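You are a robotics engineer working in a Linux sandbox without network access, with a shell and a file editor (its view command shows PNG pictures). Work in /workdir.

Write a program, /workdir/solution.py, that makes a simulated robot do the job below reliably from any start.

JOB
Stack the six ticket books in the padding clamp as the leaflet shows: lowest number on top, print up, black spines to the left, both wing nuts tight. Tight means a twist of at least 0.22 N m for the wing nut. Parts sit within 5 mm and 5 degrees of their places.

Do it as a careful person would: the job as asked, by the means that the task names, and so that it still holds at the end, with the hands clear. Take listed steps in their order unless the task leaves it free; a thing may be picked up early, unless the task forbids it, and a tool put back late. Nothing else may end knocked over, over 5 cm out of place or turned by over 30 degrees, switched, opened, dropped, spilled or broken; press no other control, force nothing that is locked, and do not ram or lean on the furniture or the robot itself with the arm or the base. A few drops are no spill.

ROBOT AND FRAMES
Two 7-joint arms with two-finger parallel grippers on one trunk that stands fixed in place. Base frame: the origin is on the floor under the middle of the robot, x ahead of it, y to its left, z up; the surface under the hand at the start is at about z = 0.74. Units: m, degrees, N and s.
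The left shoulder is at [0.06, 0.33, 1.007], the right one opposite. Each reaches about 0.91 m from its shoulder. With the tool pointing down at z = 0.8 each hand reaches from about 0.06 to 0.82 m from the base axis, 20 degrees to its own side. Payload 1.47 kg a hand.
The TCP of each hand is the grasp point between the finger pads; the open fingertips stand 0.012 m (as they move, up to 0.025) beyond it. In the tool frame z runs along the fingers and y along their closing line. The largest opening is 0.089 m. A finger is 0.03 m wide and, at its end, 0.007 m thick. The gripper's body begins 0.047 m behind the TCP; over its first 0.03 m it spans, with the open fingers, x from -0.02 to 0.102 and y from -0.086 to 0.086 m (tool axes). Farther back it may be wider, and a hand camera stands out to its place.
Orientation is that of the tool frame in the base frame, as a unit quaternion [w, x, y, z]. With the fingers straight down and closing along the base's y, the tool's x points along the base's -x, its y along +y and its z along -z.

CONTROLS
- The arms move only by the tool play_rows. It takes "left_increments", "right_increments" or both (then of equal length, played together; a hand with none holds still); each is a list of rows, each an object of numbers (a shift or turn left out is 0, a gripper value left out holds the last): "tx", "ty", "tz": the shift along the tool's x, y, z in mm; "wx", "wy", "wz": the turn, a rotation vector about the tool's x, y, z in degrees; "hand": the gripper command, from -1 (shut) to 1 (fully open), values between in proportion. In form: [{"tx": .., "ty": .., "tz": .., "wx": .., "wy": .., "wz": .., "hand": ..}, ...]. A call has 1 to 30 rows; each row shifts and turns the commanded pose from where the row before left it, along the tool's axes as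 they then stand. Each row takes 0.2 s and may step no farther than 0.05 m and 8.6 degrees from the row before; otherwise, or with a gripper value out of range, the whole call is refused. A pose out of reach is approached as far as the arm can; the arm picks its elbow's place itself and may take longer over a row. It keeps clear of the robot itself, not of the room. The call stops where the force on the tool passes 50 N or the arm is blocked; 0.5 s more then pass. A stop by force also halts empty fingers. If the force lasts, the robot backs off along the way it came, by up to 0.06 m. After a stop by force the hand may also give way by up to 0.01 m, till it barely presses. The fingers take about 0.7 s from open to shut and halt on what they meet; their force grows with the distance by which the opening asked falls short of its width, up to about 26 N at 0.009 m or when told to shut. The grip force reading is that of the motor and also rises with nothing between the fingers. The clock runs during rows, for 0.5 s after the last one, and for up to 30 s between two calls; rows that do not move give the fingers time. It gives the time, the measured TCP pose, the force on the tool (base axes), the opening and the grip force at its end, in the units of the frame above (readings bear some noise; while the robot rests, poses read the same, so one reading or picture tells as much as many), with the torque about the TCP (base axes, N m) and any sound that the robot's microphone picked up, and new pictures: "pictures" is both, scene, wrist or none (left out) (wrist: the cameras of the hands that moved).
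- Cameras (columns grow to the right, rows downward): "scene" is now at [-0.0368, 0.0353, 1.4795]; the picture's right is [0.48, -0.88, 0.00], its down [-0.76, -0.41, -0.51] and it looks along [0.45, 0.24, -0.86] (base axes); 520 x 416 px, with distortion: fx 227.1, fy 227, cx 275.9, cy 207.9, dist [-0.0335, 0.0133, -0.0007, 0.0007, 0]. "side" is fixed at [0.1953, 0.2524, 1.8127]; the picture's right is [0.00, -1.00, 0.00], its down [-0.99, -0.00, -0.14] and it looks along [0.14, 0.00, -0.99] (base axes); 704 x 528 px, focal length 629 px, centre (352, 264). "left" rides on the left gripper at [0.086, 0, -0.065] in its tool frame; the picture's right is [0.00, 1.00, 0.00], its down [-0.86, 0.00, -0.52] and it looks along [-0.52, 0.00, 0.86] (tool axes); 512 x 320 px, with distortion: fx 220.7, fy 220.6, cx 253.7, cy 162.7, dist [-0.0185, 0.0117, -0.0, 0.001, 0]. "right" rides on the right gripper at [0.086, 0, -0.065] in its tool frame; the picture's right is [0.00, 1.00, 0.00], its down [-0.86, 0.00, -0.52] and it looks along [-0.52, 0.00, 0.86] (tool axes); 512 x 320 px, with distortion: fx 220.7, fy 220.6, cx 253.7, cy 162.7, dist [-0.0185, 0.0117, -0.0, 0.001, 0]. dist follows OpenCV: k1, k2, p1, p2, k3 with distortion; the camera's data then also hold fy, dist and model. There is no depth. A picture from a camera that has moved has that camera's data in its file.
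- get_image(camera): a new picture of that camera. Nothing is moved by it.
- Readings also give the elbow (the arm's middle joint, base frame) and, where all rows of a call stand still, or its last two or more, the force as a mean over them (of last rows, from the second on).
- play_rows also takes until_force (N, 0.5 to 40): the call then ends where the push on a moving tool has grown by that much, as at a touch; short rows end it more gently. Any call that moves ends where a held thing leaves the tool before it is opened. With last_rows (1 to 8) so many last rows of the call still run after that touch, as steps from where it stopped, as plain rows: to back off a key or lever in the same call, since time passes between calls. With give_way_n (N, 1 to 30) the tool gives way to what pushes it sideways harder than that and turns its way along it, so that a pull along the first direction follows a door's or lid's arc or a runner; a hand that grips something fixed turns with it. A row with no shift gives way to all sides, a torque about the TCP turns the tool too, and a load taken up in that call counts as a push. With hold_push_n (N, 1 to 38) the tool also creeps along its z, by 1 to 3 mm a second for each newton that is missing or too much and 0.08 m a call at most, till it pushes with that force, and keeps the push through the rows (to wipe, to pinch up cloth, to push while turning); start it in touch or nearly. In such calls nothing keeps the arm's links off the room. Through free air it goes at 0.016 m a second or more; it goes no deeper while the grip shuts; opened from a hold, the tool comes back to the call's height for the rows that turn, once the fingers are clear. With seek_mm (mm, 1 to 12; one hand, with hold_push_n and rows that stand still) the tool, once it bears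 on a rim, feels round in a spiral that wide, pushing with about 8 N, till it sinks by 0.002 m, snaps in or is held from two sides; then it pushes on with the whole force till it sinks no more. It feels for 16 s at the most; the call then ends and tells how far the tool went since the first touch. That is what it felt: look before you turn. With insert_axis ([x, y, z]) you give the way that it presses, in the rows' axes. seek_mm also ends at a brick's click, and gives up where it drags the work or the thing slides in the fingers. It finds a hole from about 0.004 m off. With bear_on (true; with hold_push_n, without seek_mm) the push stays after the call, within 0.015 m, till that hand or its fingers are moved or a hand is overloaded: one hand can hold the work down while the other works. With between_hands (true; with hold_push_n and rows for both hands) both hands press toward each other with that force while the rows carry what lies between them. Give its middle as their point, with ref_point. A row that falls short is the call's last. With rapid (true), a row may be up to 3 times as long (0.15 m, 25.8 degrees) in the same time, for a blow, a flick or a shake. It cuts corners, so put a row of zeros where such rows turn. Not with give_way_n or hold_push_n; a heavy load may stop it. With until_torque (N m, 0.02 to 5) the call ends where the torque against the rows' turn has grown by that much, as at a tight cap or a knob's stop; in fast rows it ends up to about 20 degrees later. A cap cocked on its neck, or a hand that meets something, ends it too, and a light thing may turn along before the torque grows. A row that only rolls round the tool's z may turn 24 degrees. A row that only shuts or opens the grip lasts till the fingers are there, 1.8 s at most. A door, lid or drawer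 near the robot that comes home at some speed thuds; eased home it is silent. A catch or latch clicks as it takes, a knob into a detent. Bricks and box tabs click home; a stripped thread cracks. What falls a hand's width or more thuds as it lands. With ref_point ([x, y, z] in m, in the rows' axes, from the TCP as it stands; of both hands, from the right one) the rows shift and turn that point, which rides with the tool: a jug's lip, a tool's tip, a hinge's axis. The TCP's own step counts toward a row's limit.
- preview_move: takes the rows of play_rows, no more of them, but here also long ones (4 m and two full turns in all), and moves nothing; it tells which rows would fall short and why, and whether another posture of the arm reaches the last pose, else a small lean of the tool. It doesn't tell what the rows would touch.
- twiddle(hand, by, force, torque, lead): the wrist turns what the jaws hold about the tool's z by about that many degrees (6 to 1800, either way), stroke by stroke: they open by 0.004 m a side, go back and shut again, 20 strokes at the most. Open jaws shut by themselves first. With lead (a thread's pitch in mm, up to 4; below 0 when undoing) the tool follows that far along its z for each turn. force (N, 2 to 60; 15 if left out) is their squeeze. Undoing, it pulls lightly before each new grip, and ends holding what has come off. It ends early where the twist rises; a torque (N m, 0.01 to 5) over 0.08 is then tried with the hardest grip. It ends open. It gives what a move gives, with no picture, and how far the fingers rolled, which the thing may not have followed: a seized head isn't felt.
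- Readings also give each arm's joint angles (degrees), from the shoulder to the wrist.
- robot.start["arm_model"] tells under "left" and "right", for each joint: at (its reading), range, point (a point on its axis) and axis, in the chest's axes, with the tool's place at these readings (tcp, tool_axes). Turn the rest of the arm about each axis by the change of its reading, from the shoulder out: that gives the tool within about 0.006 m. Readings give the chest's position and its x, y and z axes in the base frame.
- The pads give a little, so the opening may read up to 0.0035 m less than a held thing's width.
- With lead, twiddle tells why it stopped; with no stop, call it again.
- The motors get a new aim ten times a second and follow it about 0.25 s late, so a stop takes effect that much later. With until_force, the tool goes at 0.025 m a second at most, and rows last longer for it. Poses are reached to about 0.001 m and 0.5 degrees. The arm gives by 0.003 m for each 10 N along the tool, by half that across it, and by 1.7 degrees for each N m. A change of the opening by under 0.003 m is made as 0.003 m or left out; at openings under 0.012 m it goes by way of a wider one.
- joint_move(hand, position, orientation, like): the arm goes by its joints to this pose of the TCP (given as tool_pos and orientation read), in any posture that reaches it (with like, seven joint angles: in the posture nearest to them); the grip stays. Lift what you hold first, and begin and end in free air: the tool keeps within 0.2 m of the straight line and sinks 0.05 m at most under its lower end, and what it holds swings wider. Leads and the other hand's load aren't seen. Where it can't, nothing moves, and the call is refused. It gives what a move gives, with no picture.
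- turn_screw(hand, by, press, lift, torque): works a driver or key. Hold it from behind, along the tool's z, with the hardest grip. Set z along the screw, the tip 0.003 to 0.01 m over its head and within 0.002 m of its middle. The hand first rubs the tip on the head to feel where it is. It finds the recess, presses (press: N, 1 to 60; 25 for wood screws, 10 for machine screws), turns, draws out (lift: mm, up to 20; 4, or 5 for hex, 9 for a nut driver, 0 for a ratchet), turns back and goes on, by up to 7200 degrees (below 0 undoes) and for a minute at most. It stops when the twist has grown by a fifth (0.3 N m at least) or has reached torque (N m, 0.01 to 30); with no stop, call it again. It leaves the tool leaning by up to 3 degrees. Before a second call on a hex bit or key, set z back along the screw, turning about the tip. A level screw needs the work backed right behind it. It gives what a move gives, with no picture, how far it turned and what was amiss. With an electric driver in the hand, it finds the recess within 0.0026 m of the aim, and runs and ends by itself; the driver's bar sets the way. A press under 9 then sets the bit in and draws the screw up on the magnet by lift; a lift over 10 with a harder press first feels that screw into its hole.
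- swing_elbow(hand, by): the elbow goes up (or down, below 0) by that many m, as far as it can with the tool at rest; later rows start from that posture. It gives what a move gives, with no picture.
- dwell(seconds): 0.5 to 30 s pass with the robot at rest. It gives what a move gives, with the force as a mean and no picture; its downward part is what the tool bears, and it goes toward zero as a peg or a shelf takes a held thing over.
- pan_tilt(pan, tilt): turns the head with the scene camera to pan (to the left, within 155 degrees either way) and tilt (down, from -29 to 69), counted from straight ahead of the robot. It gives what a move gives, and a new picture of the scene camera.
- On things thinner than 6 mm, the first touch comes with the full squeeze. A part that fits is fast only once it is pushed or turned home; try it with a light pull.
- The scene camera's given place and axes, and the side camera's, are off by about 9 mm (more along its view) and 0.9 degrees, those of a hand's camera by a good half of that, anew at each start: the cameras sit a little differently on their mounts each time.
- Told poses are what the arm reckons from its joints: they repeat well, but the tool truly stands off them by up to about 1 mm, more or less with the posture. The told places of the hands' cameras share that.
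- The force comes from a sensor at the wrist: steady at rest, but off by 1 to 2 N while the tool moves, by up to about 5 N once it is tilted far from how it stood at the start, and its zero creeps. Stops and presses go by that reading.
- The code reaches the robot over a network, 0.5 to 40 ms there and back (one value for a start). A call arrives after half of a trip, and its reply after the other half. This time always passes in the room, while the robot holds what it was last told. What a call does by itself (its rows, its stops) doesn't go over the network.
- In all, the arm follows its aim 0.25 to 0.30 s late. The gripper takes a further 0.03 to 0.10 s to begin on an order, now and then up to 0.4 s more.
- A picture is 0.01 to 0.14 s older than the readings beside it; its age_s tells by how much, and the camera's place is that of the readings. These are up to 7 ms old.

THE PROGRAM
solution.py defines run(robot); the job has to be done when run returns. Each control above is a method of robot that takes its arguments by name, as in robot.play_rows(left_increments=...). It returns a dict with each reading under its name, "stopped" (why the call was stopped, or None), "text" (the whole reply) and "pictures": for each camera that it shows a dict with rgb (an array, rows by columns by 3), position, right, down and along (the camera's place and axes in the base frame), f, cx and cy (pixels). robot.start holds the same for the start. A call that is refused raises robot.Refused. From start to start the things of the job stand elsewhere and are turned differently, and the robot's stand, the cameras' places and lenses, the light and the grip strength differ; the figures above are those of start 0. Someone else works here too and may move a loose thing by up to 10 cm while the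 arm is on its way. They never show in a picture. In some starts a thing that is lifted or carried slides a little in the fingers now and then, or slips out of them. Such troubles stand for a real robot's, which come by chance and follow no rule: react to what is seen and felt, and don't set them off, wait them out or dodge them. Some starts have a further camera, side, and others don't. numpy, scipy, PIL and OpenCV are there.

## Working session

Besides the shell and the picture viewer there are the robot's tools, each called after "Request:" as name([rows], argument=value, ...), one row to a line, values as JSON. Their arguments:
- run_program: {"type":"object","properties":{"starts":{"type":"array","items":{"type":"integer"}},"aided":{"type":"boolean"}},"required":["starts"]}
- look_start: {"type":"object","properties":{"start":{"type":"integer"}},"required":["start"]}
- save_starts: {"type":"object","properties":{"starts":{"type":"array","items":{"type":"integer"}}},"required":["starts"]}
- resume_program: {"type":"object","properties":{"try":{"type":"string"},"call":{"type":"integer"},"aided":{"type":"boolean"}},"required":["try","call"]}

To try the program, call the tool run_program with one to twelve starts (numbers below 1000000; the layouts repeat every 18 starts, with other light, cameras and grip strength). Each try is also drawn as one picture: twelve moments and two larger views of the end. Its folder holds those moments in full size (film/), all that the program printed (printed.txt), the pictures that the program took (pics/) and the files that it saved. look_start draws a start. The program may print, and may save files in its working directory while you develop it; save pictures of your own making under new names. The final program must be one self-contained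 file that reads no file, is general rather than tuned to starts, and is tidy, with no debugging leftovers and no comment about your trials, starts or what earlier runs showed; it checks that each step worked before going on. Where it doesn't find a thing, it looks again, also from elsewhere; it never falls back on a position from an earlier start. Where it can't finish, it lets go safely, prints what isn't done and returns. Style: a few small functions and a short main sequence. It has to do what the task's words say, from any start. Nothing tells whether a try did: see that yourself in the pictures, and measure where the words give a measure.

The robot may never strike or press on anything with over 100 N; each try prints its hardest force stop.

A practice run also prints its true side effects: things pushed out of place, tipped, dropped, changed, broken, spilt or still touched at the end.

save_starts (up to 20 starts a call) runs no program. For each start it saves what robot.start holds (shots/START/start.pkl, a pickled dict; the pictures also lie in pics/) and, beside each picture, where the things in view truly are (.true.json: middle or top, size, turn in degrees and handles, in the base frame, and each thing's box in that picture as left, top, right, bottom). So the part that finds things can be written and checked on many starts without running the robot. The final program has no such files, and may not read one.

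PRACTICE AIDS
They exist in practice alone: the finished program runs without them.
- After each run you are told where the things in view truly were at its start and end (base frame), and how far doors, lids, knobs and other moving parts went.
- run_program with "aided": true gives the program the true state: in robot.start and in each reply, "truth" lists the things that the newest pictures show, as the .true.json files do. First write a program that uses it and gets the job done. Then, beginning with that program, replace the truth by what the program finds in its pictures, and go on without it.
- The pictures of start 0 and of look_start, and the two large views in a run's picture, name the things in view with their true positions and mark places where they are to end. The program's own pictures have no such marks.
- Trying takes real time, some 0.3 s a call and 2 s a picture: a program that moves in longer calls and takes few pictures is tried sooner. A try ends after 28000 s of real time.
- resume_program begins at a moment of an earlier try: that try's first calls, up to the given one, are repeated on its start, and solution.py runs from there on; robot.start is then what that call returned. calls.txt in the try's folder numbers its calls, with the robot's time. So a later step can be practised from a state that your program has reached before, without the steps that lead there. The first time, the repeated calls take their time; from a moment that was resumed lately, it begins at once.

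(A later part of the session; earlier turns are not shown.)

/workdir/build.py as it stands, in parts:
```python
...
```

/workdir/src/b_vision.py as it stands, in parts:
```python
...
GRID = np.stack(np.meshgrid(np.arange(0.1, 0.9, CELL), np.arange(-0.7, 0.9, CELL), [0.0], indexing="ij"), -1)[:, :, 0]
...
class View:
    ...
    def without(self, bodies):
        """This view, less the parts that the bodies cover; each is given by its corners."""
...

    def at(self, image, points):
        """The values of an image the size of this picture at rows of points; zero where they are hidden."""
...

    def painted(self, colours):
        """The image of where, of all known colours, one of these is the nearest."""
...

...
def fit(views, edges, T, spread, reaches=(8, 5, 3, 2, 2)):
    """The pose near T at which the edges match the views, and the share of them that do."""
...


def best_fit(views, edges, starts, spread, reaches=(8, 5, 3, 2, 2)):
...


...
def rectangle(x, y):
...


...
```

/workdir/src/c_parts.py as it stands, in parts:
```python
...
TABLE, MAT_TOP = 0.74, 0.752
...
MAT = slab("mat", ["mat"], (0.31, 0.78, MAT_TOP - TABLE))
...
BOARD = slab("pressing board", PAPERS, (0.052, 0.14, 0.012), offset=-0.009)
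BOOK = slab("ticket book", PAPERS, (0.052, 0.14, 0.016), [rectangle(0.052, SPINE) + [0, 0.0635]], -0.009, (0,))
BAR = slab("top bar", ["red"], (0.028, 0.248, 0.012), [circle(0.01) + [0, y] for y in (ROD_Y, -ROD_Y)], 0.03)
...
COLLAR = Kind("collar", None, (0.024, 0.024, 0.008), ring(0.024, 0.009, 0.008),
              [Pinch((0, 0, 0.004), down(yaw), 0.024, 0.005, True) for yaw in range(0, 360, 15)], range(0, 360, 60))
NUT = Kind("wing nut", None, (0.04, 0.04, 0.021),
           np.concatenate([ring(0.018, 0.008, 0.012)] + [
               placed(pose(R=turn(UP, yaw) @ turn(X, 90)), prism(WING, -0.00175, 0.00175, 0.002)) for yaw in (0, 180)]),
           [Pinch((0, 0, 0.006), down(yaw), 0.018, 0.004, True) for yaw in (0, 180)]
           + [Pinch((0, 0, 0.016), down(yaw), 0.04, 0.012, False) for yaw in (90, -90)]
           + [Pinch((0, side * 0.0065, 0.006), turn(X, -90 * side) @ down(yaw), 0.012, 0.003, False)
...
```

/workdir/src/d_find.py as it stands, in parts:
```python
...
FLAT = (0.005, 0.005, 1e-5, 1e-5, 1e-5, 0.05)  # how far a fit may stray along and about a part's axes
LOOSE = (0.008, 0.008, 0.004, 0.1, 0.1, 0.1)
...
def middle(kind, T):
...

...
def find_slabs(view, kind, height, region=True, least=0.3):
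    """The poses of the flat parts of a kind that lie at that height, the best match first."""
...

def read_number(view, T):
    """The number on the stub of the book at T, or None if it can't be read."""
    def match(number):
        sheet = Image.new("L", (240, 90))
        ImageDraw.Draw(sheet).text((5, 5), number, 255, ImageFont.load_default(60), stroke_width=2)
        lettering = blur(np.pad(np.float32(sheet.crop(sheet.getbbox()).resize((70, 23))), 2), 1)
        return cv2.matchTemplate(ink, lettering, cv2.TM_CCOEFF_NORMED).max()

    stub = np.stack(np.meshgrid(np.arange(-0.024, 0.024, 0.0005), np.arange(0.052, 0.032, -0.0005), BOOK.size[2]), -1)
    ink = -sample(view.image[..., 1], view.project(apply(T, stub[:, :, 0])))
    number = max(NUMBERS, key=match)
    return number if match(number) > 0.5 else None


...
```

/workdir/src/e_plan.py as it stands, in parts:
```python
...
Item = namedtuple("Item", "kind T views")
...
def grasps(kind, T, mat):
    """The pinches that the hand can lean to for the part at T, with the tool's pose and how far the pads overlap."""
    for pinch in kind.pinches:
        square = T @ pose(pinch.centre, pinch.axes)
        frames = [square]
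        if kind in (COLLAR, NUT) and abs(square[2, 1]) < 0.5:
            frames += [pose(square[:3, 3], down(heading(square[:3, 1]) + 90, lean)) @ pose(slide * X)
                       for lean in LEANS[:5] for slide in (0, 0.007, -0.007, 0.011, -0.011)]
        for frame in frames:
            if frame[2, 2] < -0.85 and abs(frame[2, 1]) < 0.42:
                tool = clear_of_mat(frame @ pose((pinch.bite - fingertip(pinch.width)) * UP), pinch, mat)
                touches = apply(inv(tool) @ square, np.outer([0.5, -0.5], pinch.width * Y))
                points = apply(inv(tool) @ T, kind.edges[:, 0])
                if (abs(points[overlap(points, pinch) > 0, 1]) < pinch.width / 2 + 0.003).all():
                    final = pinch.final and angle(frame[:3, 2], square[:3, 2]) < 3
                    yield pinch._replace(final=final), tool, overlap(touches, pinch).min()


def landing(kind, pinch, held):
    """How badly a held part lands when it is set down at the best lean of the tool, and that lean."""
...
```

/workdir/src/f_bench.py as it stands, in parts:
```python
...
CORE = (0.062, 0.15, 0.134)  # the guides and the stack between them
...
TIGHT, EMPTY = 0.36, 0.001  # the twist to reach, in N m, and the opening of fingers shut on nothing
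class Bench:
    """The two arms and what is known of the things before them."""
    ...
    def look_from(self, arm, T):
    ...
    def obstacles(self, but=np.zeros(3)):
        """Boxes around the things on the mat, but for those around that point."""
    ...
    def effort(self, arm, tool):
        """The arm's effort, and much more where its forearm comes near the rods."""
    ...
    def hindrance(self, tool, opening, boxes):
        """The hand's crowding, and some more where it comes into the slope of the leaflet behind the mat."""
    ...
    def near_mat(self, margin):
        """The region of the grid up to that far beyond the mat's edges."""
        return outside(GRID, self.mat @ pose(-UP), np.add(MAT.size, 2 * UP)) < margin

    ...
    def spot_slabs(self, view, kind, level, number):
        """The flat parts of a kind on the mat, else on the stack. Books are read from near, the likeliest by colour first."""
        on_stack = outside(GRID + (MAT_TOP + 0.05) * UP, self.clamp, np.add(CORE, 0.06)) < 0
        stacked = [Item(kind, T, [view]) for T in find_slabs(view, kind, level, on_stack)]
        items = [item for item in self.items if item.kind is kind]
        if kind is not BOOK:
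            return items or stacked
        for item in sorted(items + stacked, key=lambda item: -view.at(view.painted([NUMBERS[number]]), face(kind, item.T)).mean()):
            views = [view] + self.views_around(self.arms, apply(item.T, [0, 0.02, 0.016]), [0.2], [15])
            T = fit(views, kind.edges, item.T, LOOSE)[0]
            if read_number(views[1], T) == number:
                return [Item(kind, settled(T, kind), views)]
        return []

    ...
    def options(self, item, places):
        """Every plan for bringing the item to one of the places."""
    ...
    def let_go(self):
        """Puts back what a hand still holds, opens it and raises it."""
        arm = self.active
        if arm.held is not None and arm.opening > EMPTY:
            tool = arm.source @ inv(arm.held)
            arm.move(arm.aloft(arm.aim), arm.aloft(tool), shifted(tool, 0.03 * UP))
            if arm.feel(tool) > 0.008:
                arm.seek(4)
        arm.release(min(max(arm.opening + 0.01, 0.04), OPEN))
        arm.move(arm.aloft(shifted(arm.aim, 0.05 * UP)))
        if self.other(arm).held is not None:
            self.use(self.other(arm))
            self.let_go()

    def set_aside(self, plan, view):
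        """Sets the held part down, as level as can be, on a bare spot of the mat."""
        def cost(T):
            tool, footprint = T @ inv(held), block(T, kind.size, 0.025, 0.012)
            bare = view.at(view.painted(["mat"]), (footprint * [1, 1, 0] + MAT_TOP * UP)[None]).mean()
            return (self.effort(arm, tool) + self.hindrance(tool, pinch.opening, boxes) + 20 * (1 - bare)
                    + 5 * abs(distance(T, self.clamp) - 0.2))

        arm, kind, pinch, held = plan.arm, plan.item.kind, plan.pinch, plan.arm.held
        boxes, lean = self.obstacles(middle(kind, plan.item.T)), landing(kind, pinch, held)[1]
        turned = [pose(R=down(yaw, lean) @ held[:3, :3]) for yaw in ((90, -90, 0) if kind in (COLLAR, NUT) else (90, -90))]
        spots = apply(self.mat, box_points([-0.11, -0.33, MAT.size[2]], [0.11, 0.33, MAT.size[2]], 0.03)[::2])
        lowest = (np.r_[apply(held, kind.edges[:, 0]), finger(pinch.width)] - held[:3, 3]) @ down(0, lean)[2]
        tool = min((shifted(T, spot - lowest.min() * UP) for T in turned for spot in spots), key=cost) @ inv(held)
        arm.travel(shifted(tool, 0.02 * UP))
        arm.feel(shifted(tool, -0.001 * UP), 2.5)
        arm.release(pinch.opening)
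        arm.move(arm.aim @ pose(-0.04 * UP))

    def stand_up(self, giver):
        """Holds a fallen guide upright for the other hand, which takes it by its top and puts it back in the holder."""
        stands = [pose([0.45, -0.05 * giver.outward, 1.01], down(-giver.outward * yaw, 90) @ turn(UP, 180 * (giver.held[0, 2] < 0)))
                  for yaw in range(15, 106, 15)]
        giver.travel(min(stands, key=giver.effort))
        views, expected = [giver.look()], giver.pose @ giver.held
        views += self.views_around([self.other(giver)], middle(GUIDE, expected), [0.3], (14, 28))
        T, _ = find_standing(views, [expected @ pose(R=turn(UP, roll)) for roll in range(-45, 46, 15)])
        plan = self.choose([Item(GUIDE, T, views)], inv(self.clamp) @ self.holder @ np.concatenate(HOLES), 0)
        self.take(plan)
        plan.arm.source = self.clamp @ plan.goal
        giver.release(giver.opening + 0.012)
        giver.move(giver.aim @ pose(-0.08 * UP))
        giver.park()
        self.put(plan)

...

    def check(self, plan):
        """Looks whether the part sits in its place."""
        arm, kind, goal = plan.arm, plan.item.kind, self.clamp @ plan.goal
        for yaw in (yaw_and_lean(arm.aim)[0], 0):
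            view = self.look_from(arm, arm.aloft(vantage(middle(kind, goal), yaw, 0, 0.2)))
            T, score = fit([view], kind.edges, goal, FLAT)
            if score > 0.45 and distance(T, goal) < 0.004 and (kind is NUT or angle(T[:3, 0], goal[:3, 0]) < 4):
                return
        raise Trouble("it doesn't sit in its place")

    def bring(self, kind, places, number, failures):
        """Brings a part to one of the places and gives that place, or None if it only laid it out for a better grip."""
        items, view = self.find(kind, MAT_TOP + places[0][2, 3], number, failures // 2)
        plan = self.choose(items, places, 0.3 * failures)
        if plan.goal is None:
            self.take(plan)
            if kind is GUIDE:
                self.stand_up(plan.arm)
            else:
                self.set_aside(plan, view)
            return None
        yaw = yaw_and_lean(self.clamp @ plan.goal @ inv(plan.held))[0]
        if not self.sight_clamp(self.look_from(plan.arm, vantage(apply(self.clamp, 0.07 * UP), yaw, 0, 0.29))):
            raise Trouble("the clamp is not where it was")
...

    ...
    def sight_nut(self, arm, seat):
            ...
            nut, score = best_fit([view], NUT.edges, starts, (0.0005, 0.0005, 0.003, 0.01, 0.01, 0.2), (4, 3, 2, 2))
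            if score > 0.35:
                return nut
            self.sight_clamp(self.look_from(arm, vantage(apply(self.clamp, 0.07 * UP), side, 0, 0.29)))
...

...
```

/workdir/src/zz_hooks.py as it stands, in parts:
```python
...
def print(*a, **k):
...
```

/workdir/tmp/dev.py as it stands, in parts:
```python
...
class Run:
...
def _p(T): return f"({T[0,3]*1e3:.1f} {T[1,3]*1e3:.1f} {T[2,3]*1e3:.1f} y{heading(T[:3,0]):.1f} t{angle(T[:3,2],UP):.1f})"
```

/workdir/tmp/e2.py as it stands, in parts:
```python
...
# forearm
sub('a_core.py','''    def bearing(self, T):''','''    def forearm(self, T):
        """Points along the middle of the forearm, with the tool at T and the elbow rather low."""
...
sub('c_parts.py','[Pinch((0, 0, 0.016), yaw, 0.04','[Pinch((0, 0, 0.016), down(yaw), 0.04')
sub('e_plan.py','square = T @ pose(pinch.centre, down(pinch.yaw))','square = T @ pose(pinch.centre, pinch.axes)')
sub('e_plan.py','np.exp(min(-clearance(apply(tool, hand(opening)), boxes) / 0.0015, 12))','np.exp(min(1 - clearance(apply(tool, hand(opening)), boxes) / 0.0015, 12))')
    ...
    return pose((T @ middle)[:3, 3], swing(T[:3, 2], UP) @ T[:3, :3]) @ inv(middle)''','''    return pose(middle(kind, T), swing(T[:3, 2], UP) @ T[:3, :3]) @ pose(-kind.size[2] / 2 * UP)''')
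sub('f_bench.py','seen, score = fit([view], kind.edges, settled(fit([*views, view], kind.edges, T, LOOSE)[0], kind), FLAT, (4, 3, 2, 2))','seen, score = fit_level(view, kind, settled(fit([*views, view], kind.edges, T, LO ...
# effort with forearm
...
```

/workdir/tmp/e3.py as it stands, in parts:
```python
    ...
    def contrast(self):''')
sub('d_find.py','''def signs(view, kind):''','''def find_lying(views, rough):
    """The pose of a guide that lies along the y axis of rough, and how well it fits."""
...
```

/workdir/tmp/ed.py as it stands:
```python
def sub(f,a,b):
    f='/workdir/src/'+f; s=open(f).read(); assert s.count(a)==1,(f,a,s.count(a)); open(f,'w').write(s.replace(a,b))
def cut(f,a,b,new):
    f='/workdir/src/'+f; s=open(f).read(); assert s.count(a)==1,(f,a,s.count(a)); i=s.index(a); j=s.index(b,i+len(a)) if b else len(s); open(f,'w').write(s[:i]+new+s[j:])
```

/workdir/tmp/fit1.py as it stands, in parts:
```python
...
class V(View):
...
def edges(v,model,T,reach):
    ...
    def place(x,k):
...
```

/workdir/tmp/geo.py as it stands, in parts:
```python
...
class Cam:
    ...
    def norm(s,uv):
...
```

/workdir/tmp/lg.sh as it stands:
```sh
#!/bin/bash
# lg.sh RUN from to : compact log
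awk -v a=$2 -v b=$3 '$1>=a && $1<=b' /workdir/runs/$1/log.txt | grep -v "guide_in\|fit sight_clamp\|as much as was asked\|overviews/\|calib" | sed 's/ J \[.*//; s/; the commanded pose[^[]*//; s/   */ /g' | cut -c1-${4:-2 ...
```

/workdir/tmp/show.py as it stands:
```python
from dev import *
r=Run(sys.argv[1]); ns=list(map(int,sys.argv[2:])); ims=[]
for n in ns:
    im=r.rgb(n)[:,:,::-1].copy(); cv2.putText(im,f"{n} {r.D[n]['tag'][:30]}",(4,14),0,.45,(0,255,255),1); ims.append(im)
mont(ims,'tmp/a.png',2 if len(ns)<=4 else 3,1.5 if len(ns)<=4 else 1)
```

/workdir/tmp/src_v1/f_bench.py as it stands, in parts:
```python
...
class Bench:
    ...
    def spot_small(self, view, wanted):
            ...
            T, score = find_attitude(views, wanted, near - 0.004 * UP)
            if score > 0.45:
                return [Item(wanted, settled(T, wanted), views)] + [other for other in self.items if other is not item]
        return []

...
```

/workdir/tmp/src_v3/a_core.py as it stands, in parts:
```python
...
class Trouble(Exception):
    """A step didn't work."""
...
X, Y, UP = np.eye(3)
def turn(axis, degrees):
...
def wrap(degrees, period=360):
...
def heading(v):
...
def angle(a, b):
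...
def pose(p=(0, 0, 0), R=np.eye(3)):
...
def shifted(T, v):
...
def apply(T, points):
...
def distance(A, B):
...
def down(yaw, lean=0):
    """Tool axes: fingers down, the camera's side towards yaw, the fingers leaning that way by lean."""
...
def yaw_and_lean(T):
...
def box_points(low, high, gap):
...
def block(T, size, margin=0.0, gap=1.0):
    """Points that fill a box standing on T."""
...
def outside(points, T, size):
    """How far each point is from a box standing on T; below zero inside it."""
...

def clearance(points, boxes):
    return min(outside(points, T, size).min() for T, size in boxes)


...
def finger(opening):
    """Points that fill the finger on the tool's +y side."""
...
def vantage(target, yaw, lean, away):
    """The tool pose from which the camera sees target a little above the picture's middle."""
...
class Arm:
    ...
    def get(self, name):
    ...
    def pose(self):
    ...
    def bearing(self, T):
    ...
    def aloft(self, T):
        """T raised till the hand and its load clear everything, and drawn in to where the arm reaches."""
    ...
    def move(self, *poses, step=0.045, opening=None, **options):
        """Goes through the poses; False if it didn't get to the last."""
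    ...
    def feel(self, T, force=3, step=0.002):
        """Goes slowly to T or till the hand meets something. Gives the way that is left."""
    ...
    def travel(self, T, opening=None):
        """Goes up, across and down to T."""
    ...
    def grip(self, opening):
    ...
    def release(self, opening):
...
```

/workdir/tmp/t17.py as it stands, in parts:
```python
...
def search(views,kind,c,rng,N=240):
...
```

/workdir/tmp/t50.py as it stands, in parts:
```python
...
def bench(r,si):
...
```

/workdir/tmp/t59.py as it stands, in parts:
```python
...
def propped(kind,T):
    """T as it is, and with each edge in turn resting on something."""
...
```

```bash
cd /workdir/tmp && cat > e1.py <<'E'
from ed import *
F='f_bench.py'
sub('d_find.py','''def read_number(view, T):''','''def propped(kind, T):
    """The pose of a flat part as it lies at T, and with each of its edges in turn resting on something."""
    width, length, _ = kind.size
    hinges = [(side * width / 2 * X, side * tilt * Y) for side in (1, -1) for tilt in (12, 24)]
    hinges += [(side * length / 2 * Y, -side * 7 * X) for side in (1, -1)]
    return [T] + [T @ pose(point, turn(tilt, 1)) @ pose(-point) for point, tilt in hinges]


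def read_number(view, T):''')
sub(F,'T = fit(views, kind.edges, item.T, LOOSE)[0]','T = best_fit(views, kind.edges, propped(kind, item.T), LOOSE)[0]')
sub('e_plan.py','if frame[2, 2] < -0.85 and abs(frame[2, 1]) < 0.42:','if frame[2, 2] < -0.85 and abs(frame[2, 1]) < 0.48:')
sub(F,'''        arm = self.active
        if arm.held is not None and arm.opening > EMPTY:
''','''        arm = self.active
        if arm.held is not None:
            arm.grip(0)
        if arm.held is not None and arm.opening > EMPTY:
''')
cut(F,'''    def set_aside(self''','''    def stand_up''','''    def set_aside(self, plan, view):
        """Sets the held part down, as level as can be, on a bare spot of the mat with room for the fingers."""
        def cost(T):
            room = block(pose(T[:3, 3], turn(UP, heading(T[:3, 0]))), np.add(kind.size, [0.05, 0.02, 0]), gap=0.012)
            room[:, 2], tool = MAT_TOP, T @ inv(held)
            bare = np.maximum(view.at(mat, room[None]), outside(room, *column(old, kind.size)) < 0.003).mean()
            return (self.effort(arm, tool) + self.hindrance(tool, pinch.opening, boxes) + 5 * abs(distance(T, self.clamp) - 0.2)
                    + 20 * (1 - bare) + np.exp(-clearance(room, columns) / 0.005))

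        arm, (kind, old, _), pinch, held = plan.arm, plan.item, plan.pinch, plan.arm.held
        boxes, lean = self.obstacles(middle(kind, old)), landing(kind, pinch, held)[1]
        mat, columns = view.painted(["mat"]), [column(*box) for box in boxes]
        turned = [pose(R=down(yaw, lean) @ held[:3, :3]) for yaw in (90, -90, 0)]
        spots = apply(self.mat, box_points([-0.12, -0.35, MAT.size[2]], [0.12, 0.35, MAT.size[2]], 0.025)[::2])
        lowest = (np.r_[apply(held, kind.edges[:, 0]), finger(pinch.width)] - held[:3, 3]) @ down(0, lean)[2]
        tool = min((shifted(T, spot - lowest.min() * UP) for T in turned for spot in spots), key=cost) @ inv(held)
        arm.travel(shifted(tool, 0.03 * UP))
        if arm.feel(shifted(tool, -0.001 * UP), 2.5) > 0.012:
            raise Trouble("something is in the way on the mat")
        arm.release(pinch.opening)
        arm.move(arm.aim @ pose(-0.04 * UP))

''')
sub(F,'''        return outside(GRID, self.mat @ pose(-UP), np.add(MAT.size, 2 * UP)) < margin''','''        return outside(GRID, *column(self.mat, MAT.size)) < margin''')
sub('a_core.py','''def clearance(points, boxes):''','''def column(T, size):
    """The box made endless up and down."""
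    return T @ pose(-UP), np.add(size, 2 * UP)


def clearance(points, boxes):''')
cut(F,'''    def check(self, plan):''','''    def bring(''','''    def check(self, plan):
        """Looks whether the part sits in its place. On its rod, a collar or a nut may be turned any way."""
        arm, kind, goal = plan.arm, plan.item.kind, self.clamp @ plan.goal
        for side in (yaw_and_lean(arm.aim)[0], 0):
            view = self.look_from(arm, arm.aloft(vantage(middle(kind, goal), side, 0, 0.2)))
            T, score = fit([view], kind.edges, goal, FLAT)
            sits = score > 0.45 and distance(T, goal) < 0.004 and angle(T[:3, 0], goal[:3, 0]) < 4
            if kind in (COLLAR, NUT):
                starts = [goal @ pose(0.003 * way, turn(UP, yaw)) for way in (0 * X, X, -X, Y, -Y) for yaw in range(0, 180, 20)]
                sits = best_fit([view], kind.edges, starts, FLAT, (5, 3, 2, 2))[1] > 0.55
            if sits:
                return
        raise Trouble("it doesn't sit in its place")

''')
sub(F,'''            if score > 0.35:
                return nut''','''            if score > 0.45:
                return nut''')
E
python e1.py; cd ..; cat > tmp/t60.py <<'E'
from t50 import *
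from dev import _p
r=Run('033_start62'); B=bench(r,-1); B.robot=None
n=[n for n in r.D if r.D[n]['call']<=309 and 'overviews' in r.D[n]['tag']][-1]; v=r[n]; around=v.without([block(B.clamp,CORE)])
B.items=[Item(o,T,[v]) for o in (BOARD,BOOK,BAR) for T in find_slabs(around,o,MAT_TOP,B.near_mat(.15))]
print([i.kind.name[:4]+_p(i.T) for i in B.items])
it=min(B.items,key=lambda i:norm(i.T[:2,3]-[.476,.537]))
for T in propped(BOOK,it.T): print(apply(T,rectangle(.052,.14)@np.eye(2,3))[:,2].round(3)*1e3,end=' ')
plan=min(B.options(it,[pose([0,0,.066])]),key=lambda p:p.cost); print(plan.cost,plan.goal)
arm=plan.arm; arm.held=plan.held
def tr(T,*a): print('spot',_p(T@plan.held)); raise SystemExit
arm.travel=tr; t=time.time()
try: B.set_aside(plan,v)
finally: print(time.time()-t)
E
python tmp/t60.py
```

```text
['pres(468.5 238.4 752.0 y-0.5 t0.0)', 'tick(290.8 0.3 752.0 y-0.2 t0.0)', 'tick(372.5 479.5 752.0 y-0.7 t0.0)', 'tick(476.9 536.5 752.0 y1.3 t0.0)', 'tick(468.3 226.2 752.0 y179.4 t0.0)', 'tick(526.2 477.9 752.0 y4.0 t0.0)', 'top (529.6 237.9 752.0 y-0.5 t0.0)']
[752. 752. 752. 752.] [752. 763. 763. 752.] [752. 773. 773. 752.] [763. 752. 752. 763.] [773. 752. 752. 773.] [752. 752. 769. 769.] [769. 769. 752. 752.] 1.3099962255080468 None
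spot (408.0 41.5 782.0 y-90.0 t0.0)
2.442850112915039
```

```bash
cd /workdir/tmp && cat > e1.py <<'E'
from ed import *
F='f_bench.py'
sub(F,'''            room = block(pose(T[:3, 3], turn(UP, heading(T[:3, 0]))), np.add(kind.size, [0.05, 0.02, 0]), gap=0.012)
            room[:, 2], tool = MAT_TOP, T @ inv(held)
            bare = np.maximum(view.at(mat, room[None]), outside(room, *column(old, kind.size)) < 0.003).mean()
''','''            tool, room = T @ inv(held), apply(pose([*T[:2, 3], MAT_TOP], turn(UP, heading(T[:3, 0]))), patch)
            bare = np.maximum(view.at(mat, room[None]), outside(room, old, kind.size) < 0.004).mean()
''')
sub(F,'''        turned = [pose(R=down(yaw, lean)''','''        patch = block(pose(), [*np.maximum(np.add(kind.size[:2], [0.05, 0.02]), 0.09), 0], gap=0.012)[::2]
        turned = [pose(R=down(yaw, lean)''')
E
python e1.py; cd ..; python tmp/t60.py | tail -2; cat > tmp/ex_fresh.py <<'E'
_init0 = Bench.__init__
def _init1(b, robot):
    _init0(b, robot)
    for a in b.arms:
        a.reading = robot.start; a.aim = a.pose; a.held = None
        about = a.bearing(a.aim) + a.outward * a.get("joint angles")[6]
        a.yaw = about + wrap(yaw_and_lean(a.aim)[0] - about)
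Bench.__init__ = _init1
E
tail -4 runs/033_start55/calls.txt | cut -c1-200; python build.py dev resume 033_start55 12 extra tmp/ex_fresh.py
```

```text
spot (408.0 41.5 782.0 y-90.0 t0.0)
2.4413669109344482
615 1124.4 s play_rows
616 1126.0 s play_rows
617 1127.2 s play_rows
618 1129.7 s play_rows
resume tighten at call 469 t 871.5
1304 lines
```

Request:
resume_program(try="033_start55", call=617, aided=true)

```text
start 55: the program ran to its end; ended at 1151 s after 16 calls; force stops 0; side effects: none; picture: runs/034_start55/film.png
truly, at the start (base frame, m): corner guide middle [0.573, -0.052, 0.819], turned -90.0 degrees; corner guide middle [0.573, -0.122, 0.819], turned -90.0 degrees; orange ticket book middle [0.344, 0.38, 0.76], turned -90.0 degrees; blue ticket book middle [0.423, -0.087, 0.76], turned -86.0 degrees; green ticket book middle [0.501, 0.38, 0.76], turned -90.0 degrees; pink ticket book middle [0.422, 0.38, 0.76], turned -90.0 degrees; yellow ticket book middle [0.344, -0.1, 0.76], turned -90.0 degrees; white ticket book middle [0.58, 0.38, 0.76], turned -90.0 degrees; pressing board middle [0.501, -0.1, 0.758], turned -90.0 degrees; pressing board middle [0.52, 0.14, 0.758], turned -90.0 degrees; top bar middle [0.581, 0.14, 0.758], turned -90.0 degrees; steel collar middle [0.507, 0.479, 0.756], turned -148.0 degrees; steel collar middle [0.556, -0.182, 0.756], turned -179.0 degrees; wing nut middle [0.372, 0.5, 0.763], turned 35.0 degrees; wing nut middle [0.455, -0.225, 0.763], turned -164.0 degrees; padding clamp base middle [0.417, 0.14, 0.839], turned -90.0 degrees
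truly, at the end (base frame, m): corner guide middle [0.437, 0.206, 0.824], turned -1.0 degrees; corner guide middle [0.433, 0.075, 0.823], turned -89.0 degrees; orange ticket book middle [0.412, 0.14, 0.794], turned -92.0 degrees; blue ticket book middle [0.411, 0.14, 0.81], turned -91.0 degrees; green ticket book middle [0.413, 0.141, 0.826], turned -90.0 degrees; pink ticket book middle [0.412, 0.14, 0.842], turned -90.0 degrees; yellow ticket book middle [0.412, 0.14, 0.858], turned -90.0 degrees; white ticket book middle [0.411, 0.14, 0.874], turned -90.0 degrees; pressing board middle [0.412, 0.14, 0.78], turned -92.0 degrees; pressing board middle [0.412, 0.143, 0.888], turned -90.0 degrees; top bar middle [0.415, 0.142, 0.9], turned 89.0 degrees; steel collar middle [0.412, 0.032, 0.91], turned -145.0 degrees; steel collar middle [0.417, 0.248, 0.91], turned 153.0 degrees; wing nut middle [0.417, 0.248, 0.925], turned -152.0 degrees; wing nut middle [0.412, 0.033, 0.925], turned -168.0 degrees
[484] The books are stacked in the clamp and both wing nuts are tight.
sim 1151s calls 485 views 109 real 23s cpu 2s
```

```bash
cd /workdir && tmp/lg.sh 034_start55 0 900 170 | grep -v TRUTH; python - <<'E'
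from PIL import Image
im=Image.open('/workdir/runs/034_start55/film.png'); print(im.size)
E
ls runs/034_start55/film; python tmp/show.py 034_start55 108 109
```

```text
 469 871.5 STEP tighten
 471 1128.9 view 108 sight_nut/tighten left yaw 0 lean 0 [ 407.6 248.4 1022.7]
 471 1128.9 fit tighten (416.6 248.5 914.0 y38.5 t0.2) 0.66
 475 1135.1 STOP left stopped in row 3 (left hand): the torque grew by the amount asked[0.4169, 0.2489, 0.952] F [0.9, 0.4, 0.1] w 0.0104
 475 1135.1 roll 167 False [-0.07, 0.0, 0.41] [0.9, 0.4, 0.1] 0.0104
 476 1136.3 wind 1 True yaw 16
 478 1138.5 view 109 sight_nut/tighten left yaw -1 lean 0 [ 405. 31.4 1022.3]
 478 1138.5 fit tighten (415.0 32.5 917.0 y12.1 t0.2) 0.69
 482 1144.0 STOP left stopped in row 3 (left hand): the torque grew by the amount asked[0.4166, 0.0336, 0.9553] F [3.3, 0.4, 0.3] w 0.0144
 482 1144.0 roll 168 False [0.01, -0.1, 0.21] [3.3, 0.4, 0.3] 0.0144
 483 1145.0 roll 2 True [0.03, -0.12, 0.6] [4.7, 1.6, 2.3] 0.0148
 484 1146.6 wind 4 True yaw -9
 484 1146.6 PRINT The books are stacked in the clamp and both wing nuts are tight.
(1280, 1000)
00_0s.png
01_34s.png
02_80s.png
03_128s.png
04_183s.png
05_261s.png
06_408s.png
07_564s.png
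08_700s.png
09_821s.png
10_1016s.png
11_1151s.png
```

View /workdir/tmp/a.png

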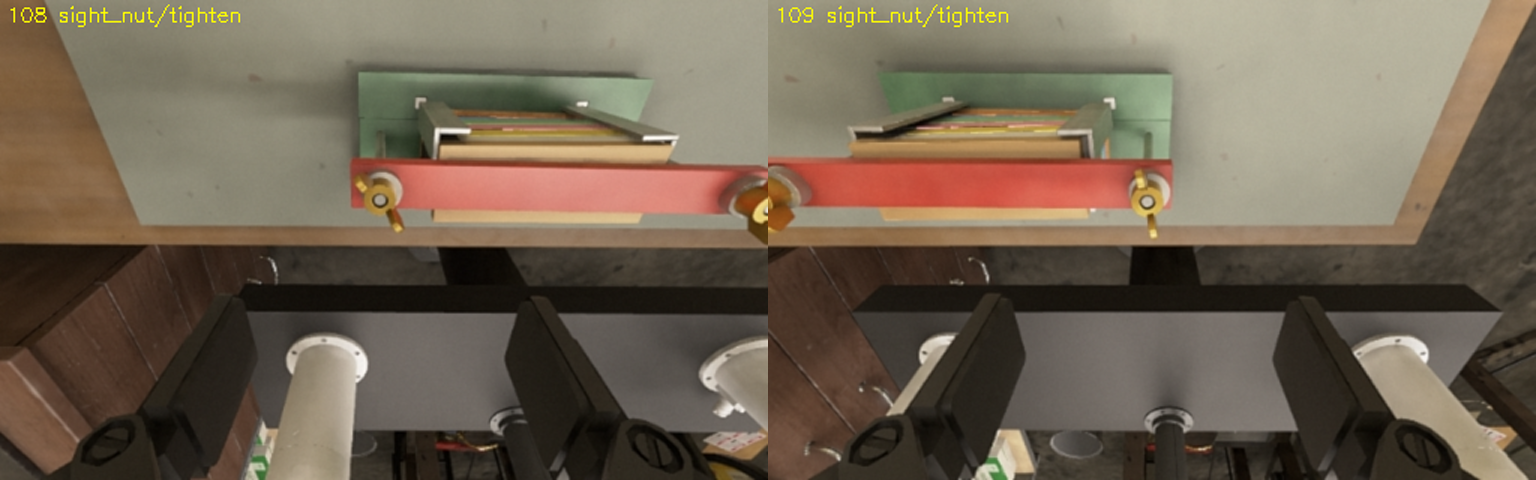

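```bash
cd /workdir && cat > tmp/t61.py <<'E'
import re,glob,sys
for d in sorted(sum([glob.glob(f'/workdir/runs/{a}') for a in sys.argv[1:]],[])):
    on=False;o=[];st={}
    for l in open(d+'/log.txt'):
        if 'STEP tighten' in l: on=True
        if 'TRUTH' in l:
            for n,v in re.findall(r'(\w+)\(([^)]*)\)',l):
                v=list(map(int,v.split()))
                if n=='white': st['w']=v[2]
                if n=='wing' and v[2]>900: st[v[1]//150]=v
        if not on: continue
        if 'fit tighten' in l: n=[float(x) for x in re.findall(r'-?\d+\.\d*',l.split('tighten')[1])]; v=min([v for k,v in st.items() if k!='w'],key=lambda v:abs(v[1]-n[1])); cur=f"{'L' if n[1]>sum(v[1] for k,v in st.items() if k!='w')/(len(st)-1) else 'R'}{v[2]-900}/{v[3]}/w{st['w']-870}"; k=0; stop=''
        if 'STOP' in l and 'torque' in l: stop='s'+re.search(r'row (\d+)',l)[1]
        if ' roll ' in l and 'roll 2 ' not in l: t0=re.search(r'\[([^]]*)\]',l)[1].split(',')[2].strip(); last=t0
        if 'roll 2 ' in l: k+=1; last=re.search(r'\[([^]]*)\]',l)[1].split(',')[2].strip()
        if ' wind ' in l: o.append(f"{cur}x{l.split()[3]}:{stop}{'+%d'%k if k else ''}={last}")
    print(d[-2:],*o[-8:])
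E
python tmp/t61.py "033*" "032*"
```

```text
36 L23/82/w3x1:=0.09 R24/-133/w3x1:=0.05 L23/-96/w3x1:s7+1=0.68 R24/47/w2x1:=-0.01 L22/171/w2x1:s3=0.43 R23/-143/w2x1:s4+20=0.1 L22/171/w2x1:s3+1=0.62 R23/125/w2x1:s3+1=0.63
37 L25/-114/w4x1:=0.03 R25/-141/w4x1:=0.02 L24/67/w4x1:=0.03 R25/40/w3x1:=0.0 L24/-113/w3x1:=0.05 R24/-151/w3x1:=0.05 L23/67/w3x1:s5=0.48 R23/39/w2x1:s10+1=0.41
38 R27/35/w4x6:=0.0 L25/-116/w3x1:=0.03 R23/25/w3x1:=0.06 L24/64/w3x1:=0.04 R23/-144/w3x1:s5+20=0.07 L24/-116/w2x1:s10+20=0.09 R22/106/w2x1:s3+2=0.57 L23/45/w2x1:s4+3=0.36
39 R24/-135/w4x1:=0.04 L25/-106/w3x1:=0.03 R23/45/w3x1:=0.05 L24/74/w3x1:=0.05 R22/-135/w2x1:s4+20=-0.01 L24/-105/w2x1:s8+20=-0.01 R22/167/w2x1:s4+14=0.36 L23/74/w2x1:s4+1=0.66
44 L30/-60/w4x6:=0.02 R30/-61/w4x6:=0.01 L26/-97/w4x4:s7+8=0.47 R26/-133/w4x3:s4+9=0.45
45 L27/-106/w4x4:=0.04 R26/-136/w4x3:=0.03 L24/-107/w4x3:=0.08 R25/44/w3x1:=0.05 L22/75/w3x1:s4+3=0.52 R24/-135/w3x1:=0.08 L22/43/w2x1:s3+1=0.65 R23/45/w2x1:s10=0.44
46
47 L30/179/w4x6:=0.03 R30/-63/w4x6:=0.05 L27/-100/w4x5:=0.05 R26/-128/w4x6:s7=0.41 L24/82/w3x1:=0.09 R23/-69/w2x1:s3+1=0.55 L23/-97/w2x1:s7+1=0.75
48 L24/91/w4x1:=0.05 R25/54/w4x2:=0.05 L24/-88/w3x1:=0.07 R24/54/w3x1:=0.06 L23/92/w3x1:s10=0.43 R24/-126/w2x1:=0.09 L23/-84/w2x1:s3+1=0.58 R23/54/w2x1:s4+2=0.77
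49 R27/-124/w3x2:=0.03 L23/90/w3x1:=0.08 R25/-125/w3x1:s8+13=0.36 L22/-90/w3x1:s4+20=0.0 R25/95/w3x1:s3+8=0.36 L22/-152/w3x1:s4+20=0.1 R25/78/w3x1:s3+5=0.39 L22/159/w3x1:s3+1=0.64
52 L30/-60/w4x6:=0.03 R30/121/w4x6:=0.03 L26/-98/w4x2:=0.04 R26/47/w4x2:=0.04 L25/-97/w4x1:s6+6=0.37 R25/47/w4x2:s4+10=0.54
53 L25/60/w4x1:=0.02 R24/-145/w4x1:=0.02 L24/-121/w3x1:=0.03 R24/35/w3x1:=0.04 L23/60/w3x1:s10=0.38 R23/-145/w2x1:s7+20=0.04 L23/-120/w2x1:s3+1=0.6 R23/85/w2x1:s3=0.4
54 R24/46/w3x1:=0.02 L24/-98/w3x1:=0.03 R23/-133/w3x1:s9+20=0.07 L24/84/w3x1:s4+20=0.03 R23/45/w3x1:s4+1=0.64 L24/28/w2x1:=0.06 R23/22/w2x1:s3+1=0.55 L23/-98/w2x1:s6=0.48
55 R30/-121/w4x6:=0.04 L27/65/w4x1:=0.04 R26/-141/w4x3:=0.05 L26/-114/w4x1:=0.03 R25/39/w4x1:=0.04 L26/66/w4x1:=0.05 R24/-141/w4x1:s4+1=0.5 L25/-110/w4x1:s4+9=0.54
56 R30/-68/w4x6:=0.05 L27/65/w4x3:=0.03 R26/-145/w4x4:=0.05 L25/-117/w4x2:=0.05 R24/-145/w3x1:=0.06 L24/-115/w3x1:=0.08 R23/36/w3x1:s9=0.39 L23/66/w2x1:s6+1=0.77
57 L30/59/w4x6:=0.03 R30/-61/w4x6:=0.01 L27/74/w4x6:=0.06 R26/-137/w3x3:s10+16=0.36 L23/75/w3x1:=0.09 R25/-158/w3x2:s3+11=0.46 L22/-105/w3x1:s3+1=0.61
58 R24/40/w4x1:=0.05 L25/-120/w3x1:=0.04 R23/-141/w3x1:=0.0 L24/60/w3x1:=0.08 R22/34/w2x1:s4+1=0.63 L24/-117/w2x1:s10+20=0.01 R22/-3/w2x1:s3=0.38 L23/29/w2x1:s4+1=0.67
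59 L30/120/w4x6:=-0.03 R30/-1/w4x6:=0.0 L26/81/w4x4:=0.0 R27/51/w4x4:=0.0 L24/81/w3x1:=0.02 R24/50/w3x2:=0.03 L23/-97/w3x1:s10=0.35 R23/51/w2x1:s4+1=0.63
60 L30/0/w4x6:=0.04 R30/-67/w4x6:=0.02 L27/74/w4x5:=0.04 R26/-139/w3x3:=0.03 L24/-106/w3x1:=0.06 R24/41/w3x1:=0.05 L23/73/w3x1:s10+1=0.63 R24/-139/w3x2:s8+1=0.64
61 R23/-133/w3x1:=0.05 L24/-108/w3x1:=0.05 R23/47/w3x1:s7+6=0.58 L24/82/w2x1:s10+20=0.02 R22/-73/w2x1:s3=0.56 L23/-119/w2x1:s4+20=0.09 R22/-73/w2x1:s3+1=0.63 L23/-167/w2x1:s4+1=0.72
62
63 R25/45/w4x1:=0.05 L25/74/w4x1:=0.05 R25/-135/w4x1:=0.04 L24/-105/w3x1:=0.06 R24/44/w3x1:=0.08 L24/75/w3x1:=0.08 R23/-136/w3x1:s10+1=0.58 L23/-103/w2x1:s7+1=0.6
64 L30/180/w4x6:=0.0 R30/-60/w4x6:=-0.02 L27/-105/w4x5:=0.01 R26/-133/w4x5:=0.04 L24/75/w3x1:=0.03 R23/48/w3x1:s7+4=0.62 L23/-104/w2x1:s7+1=0.65
65
```

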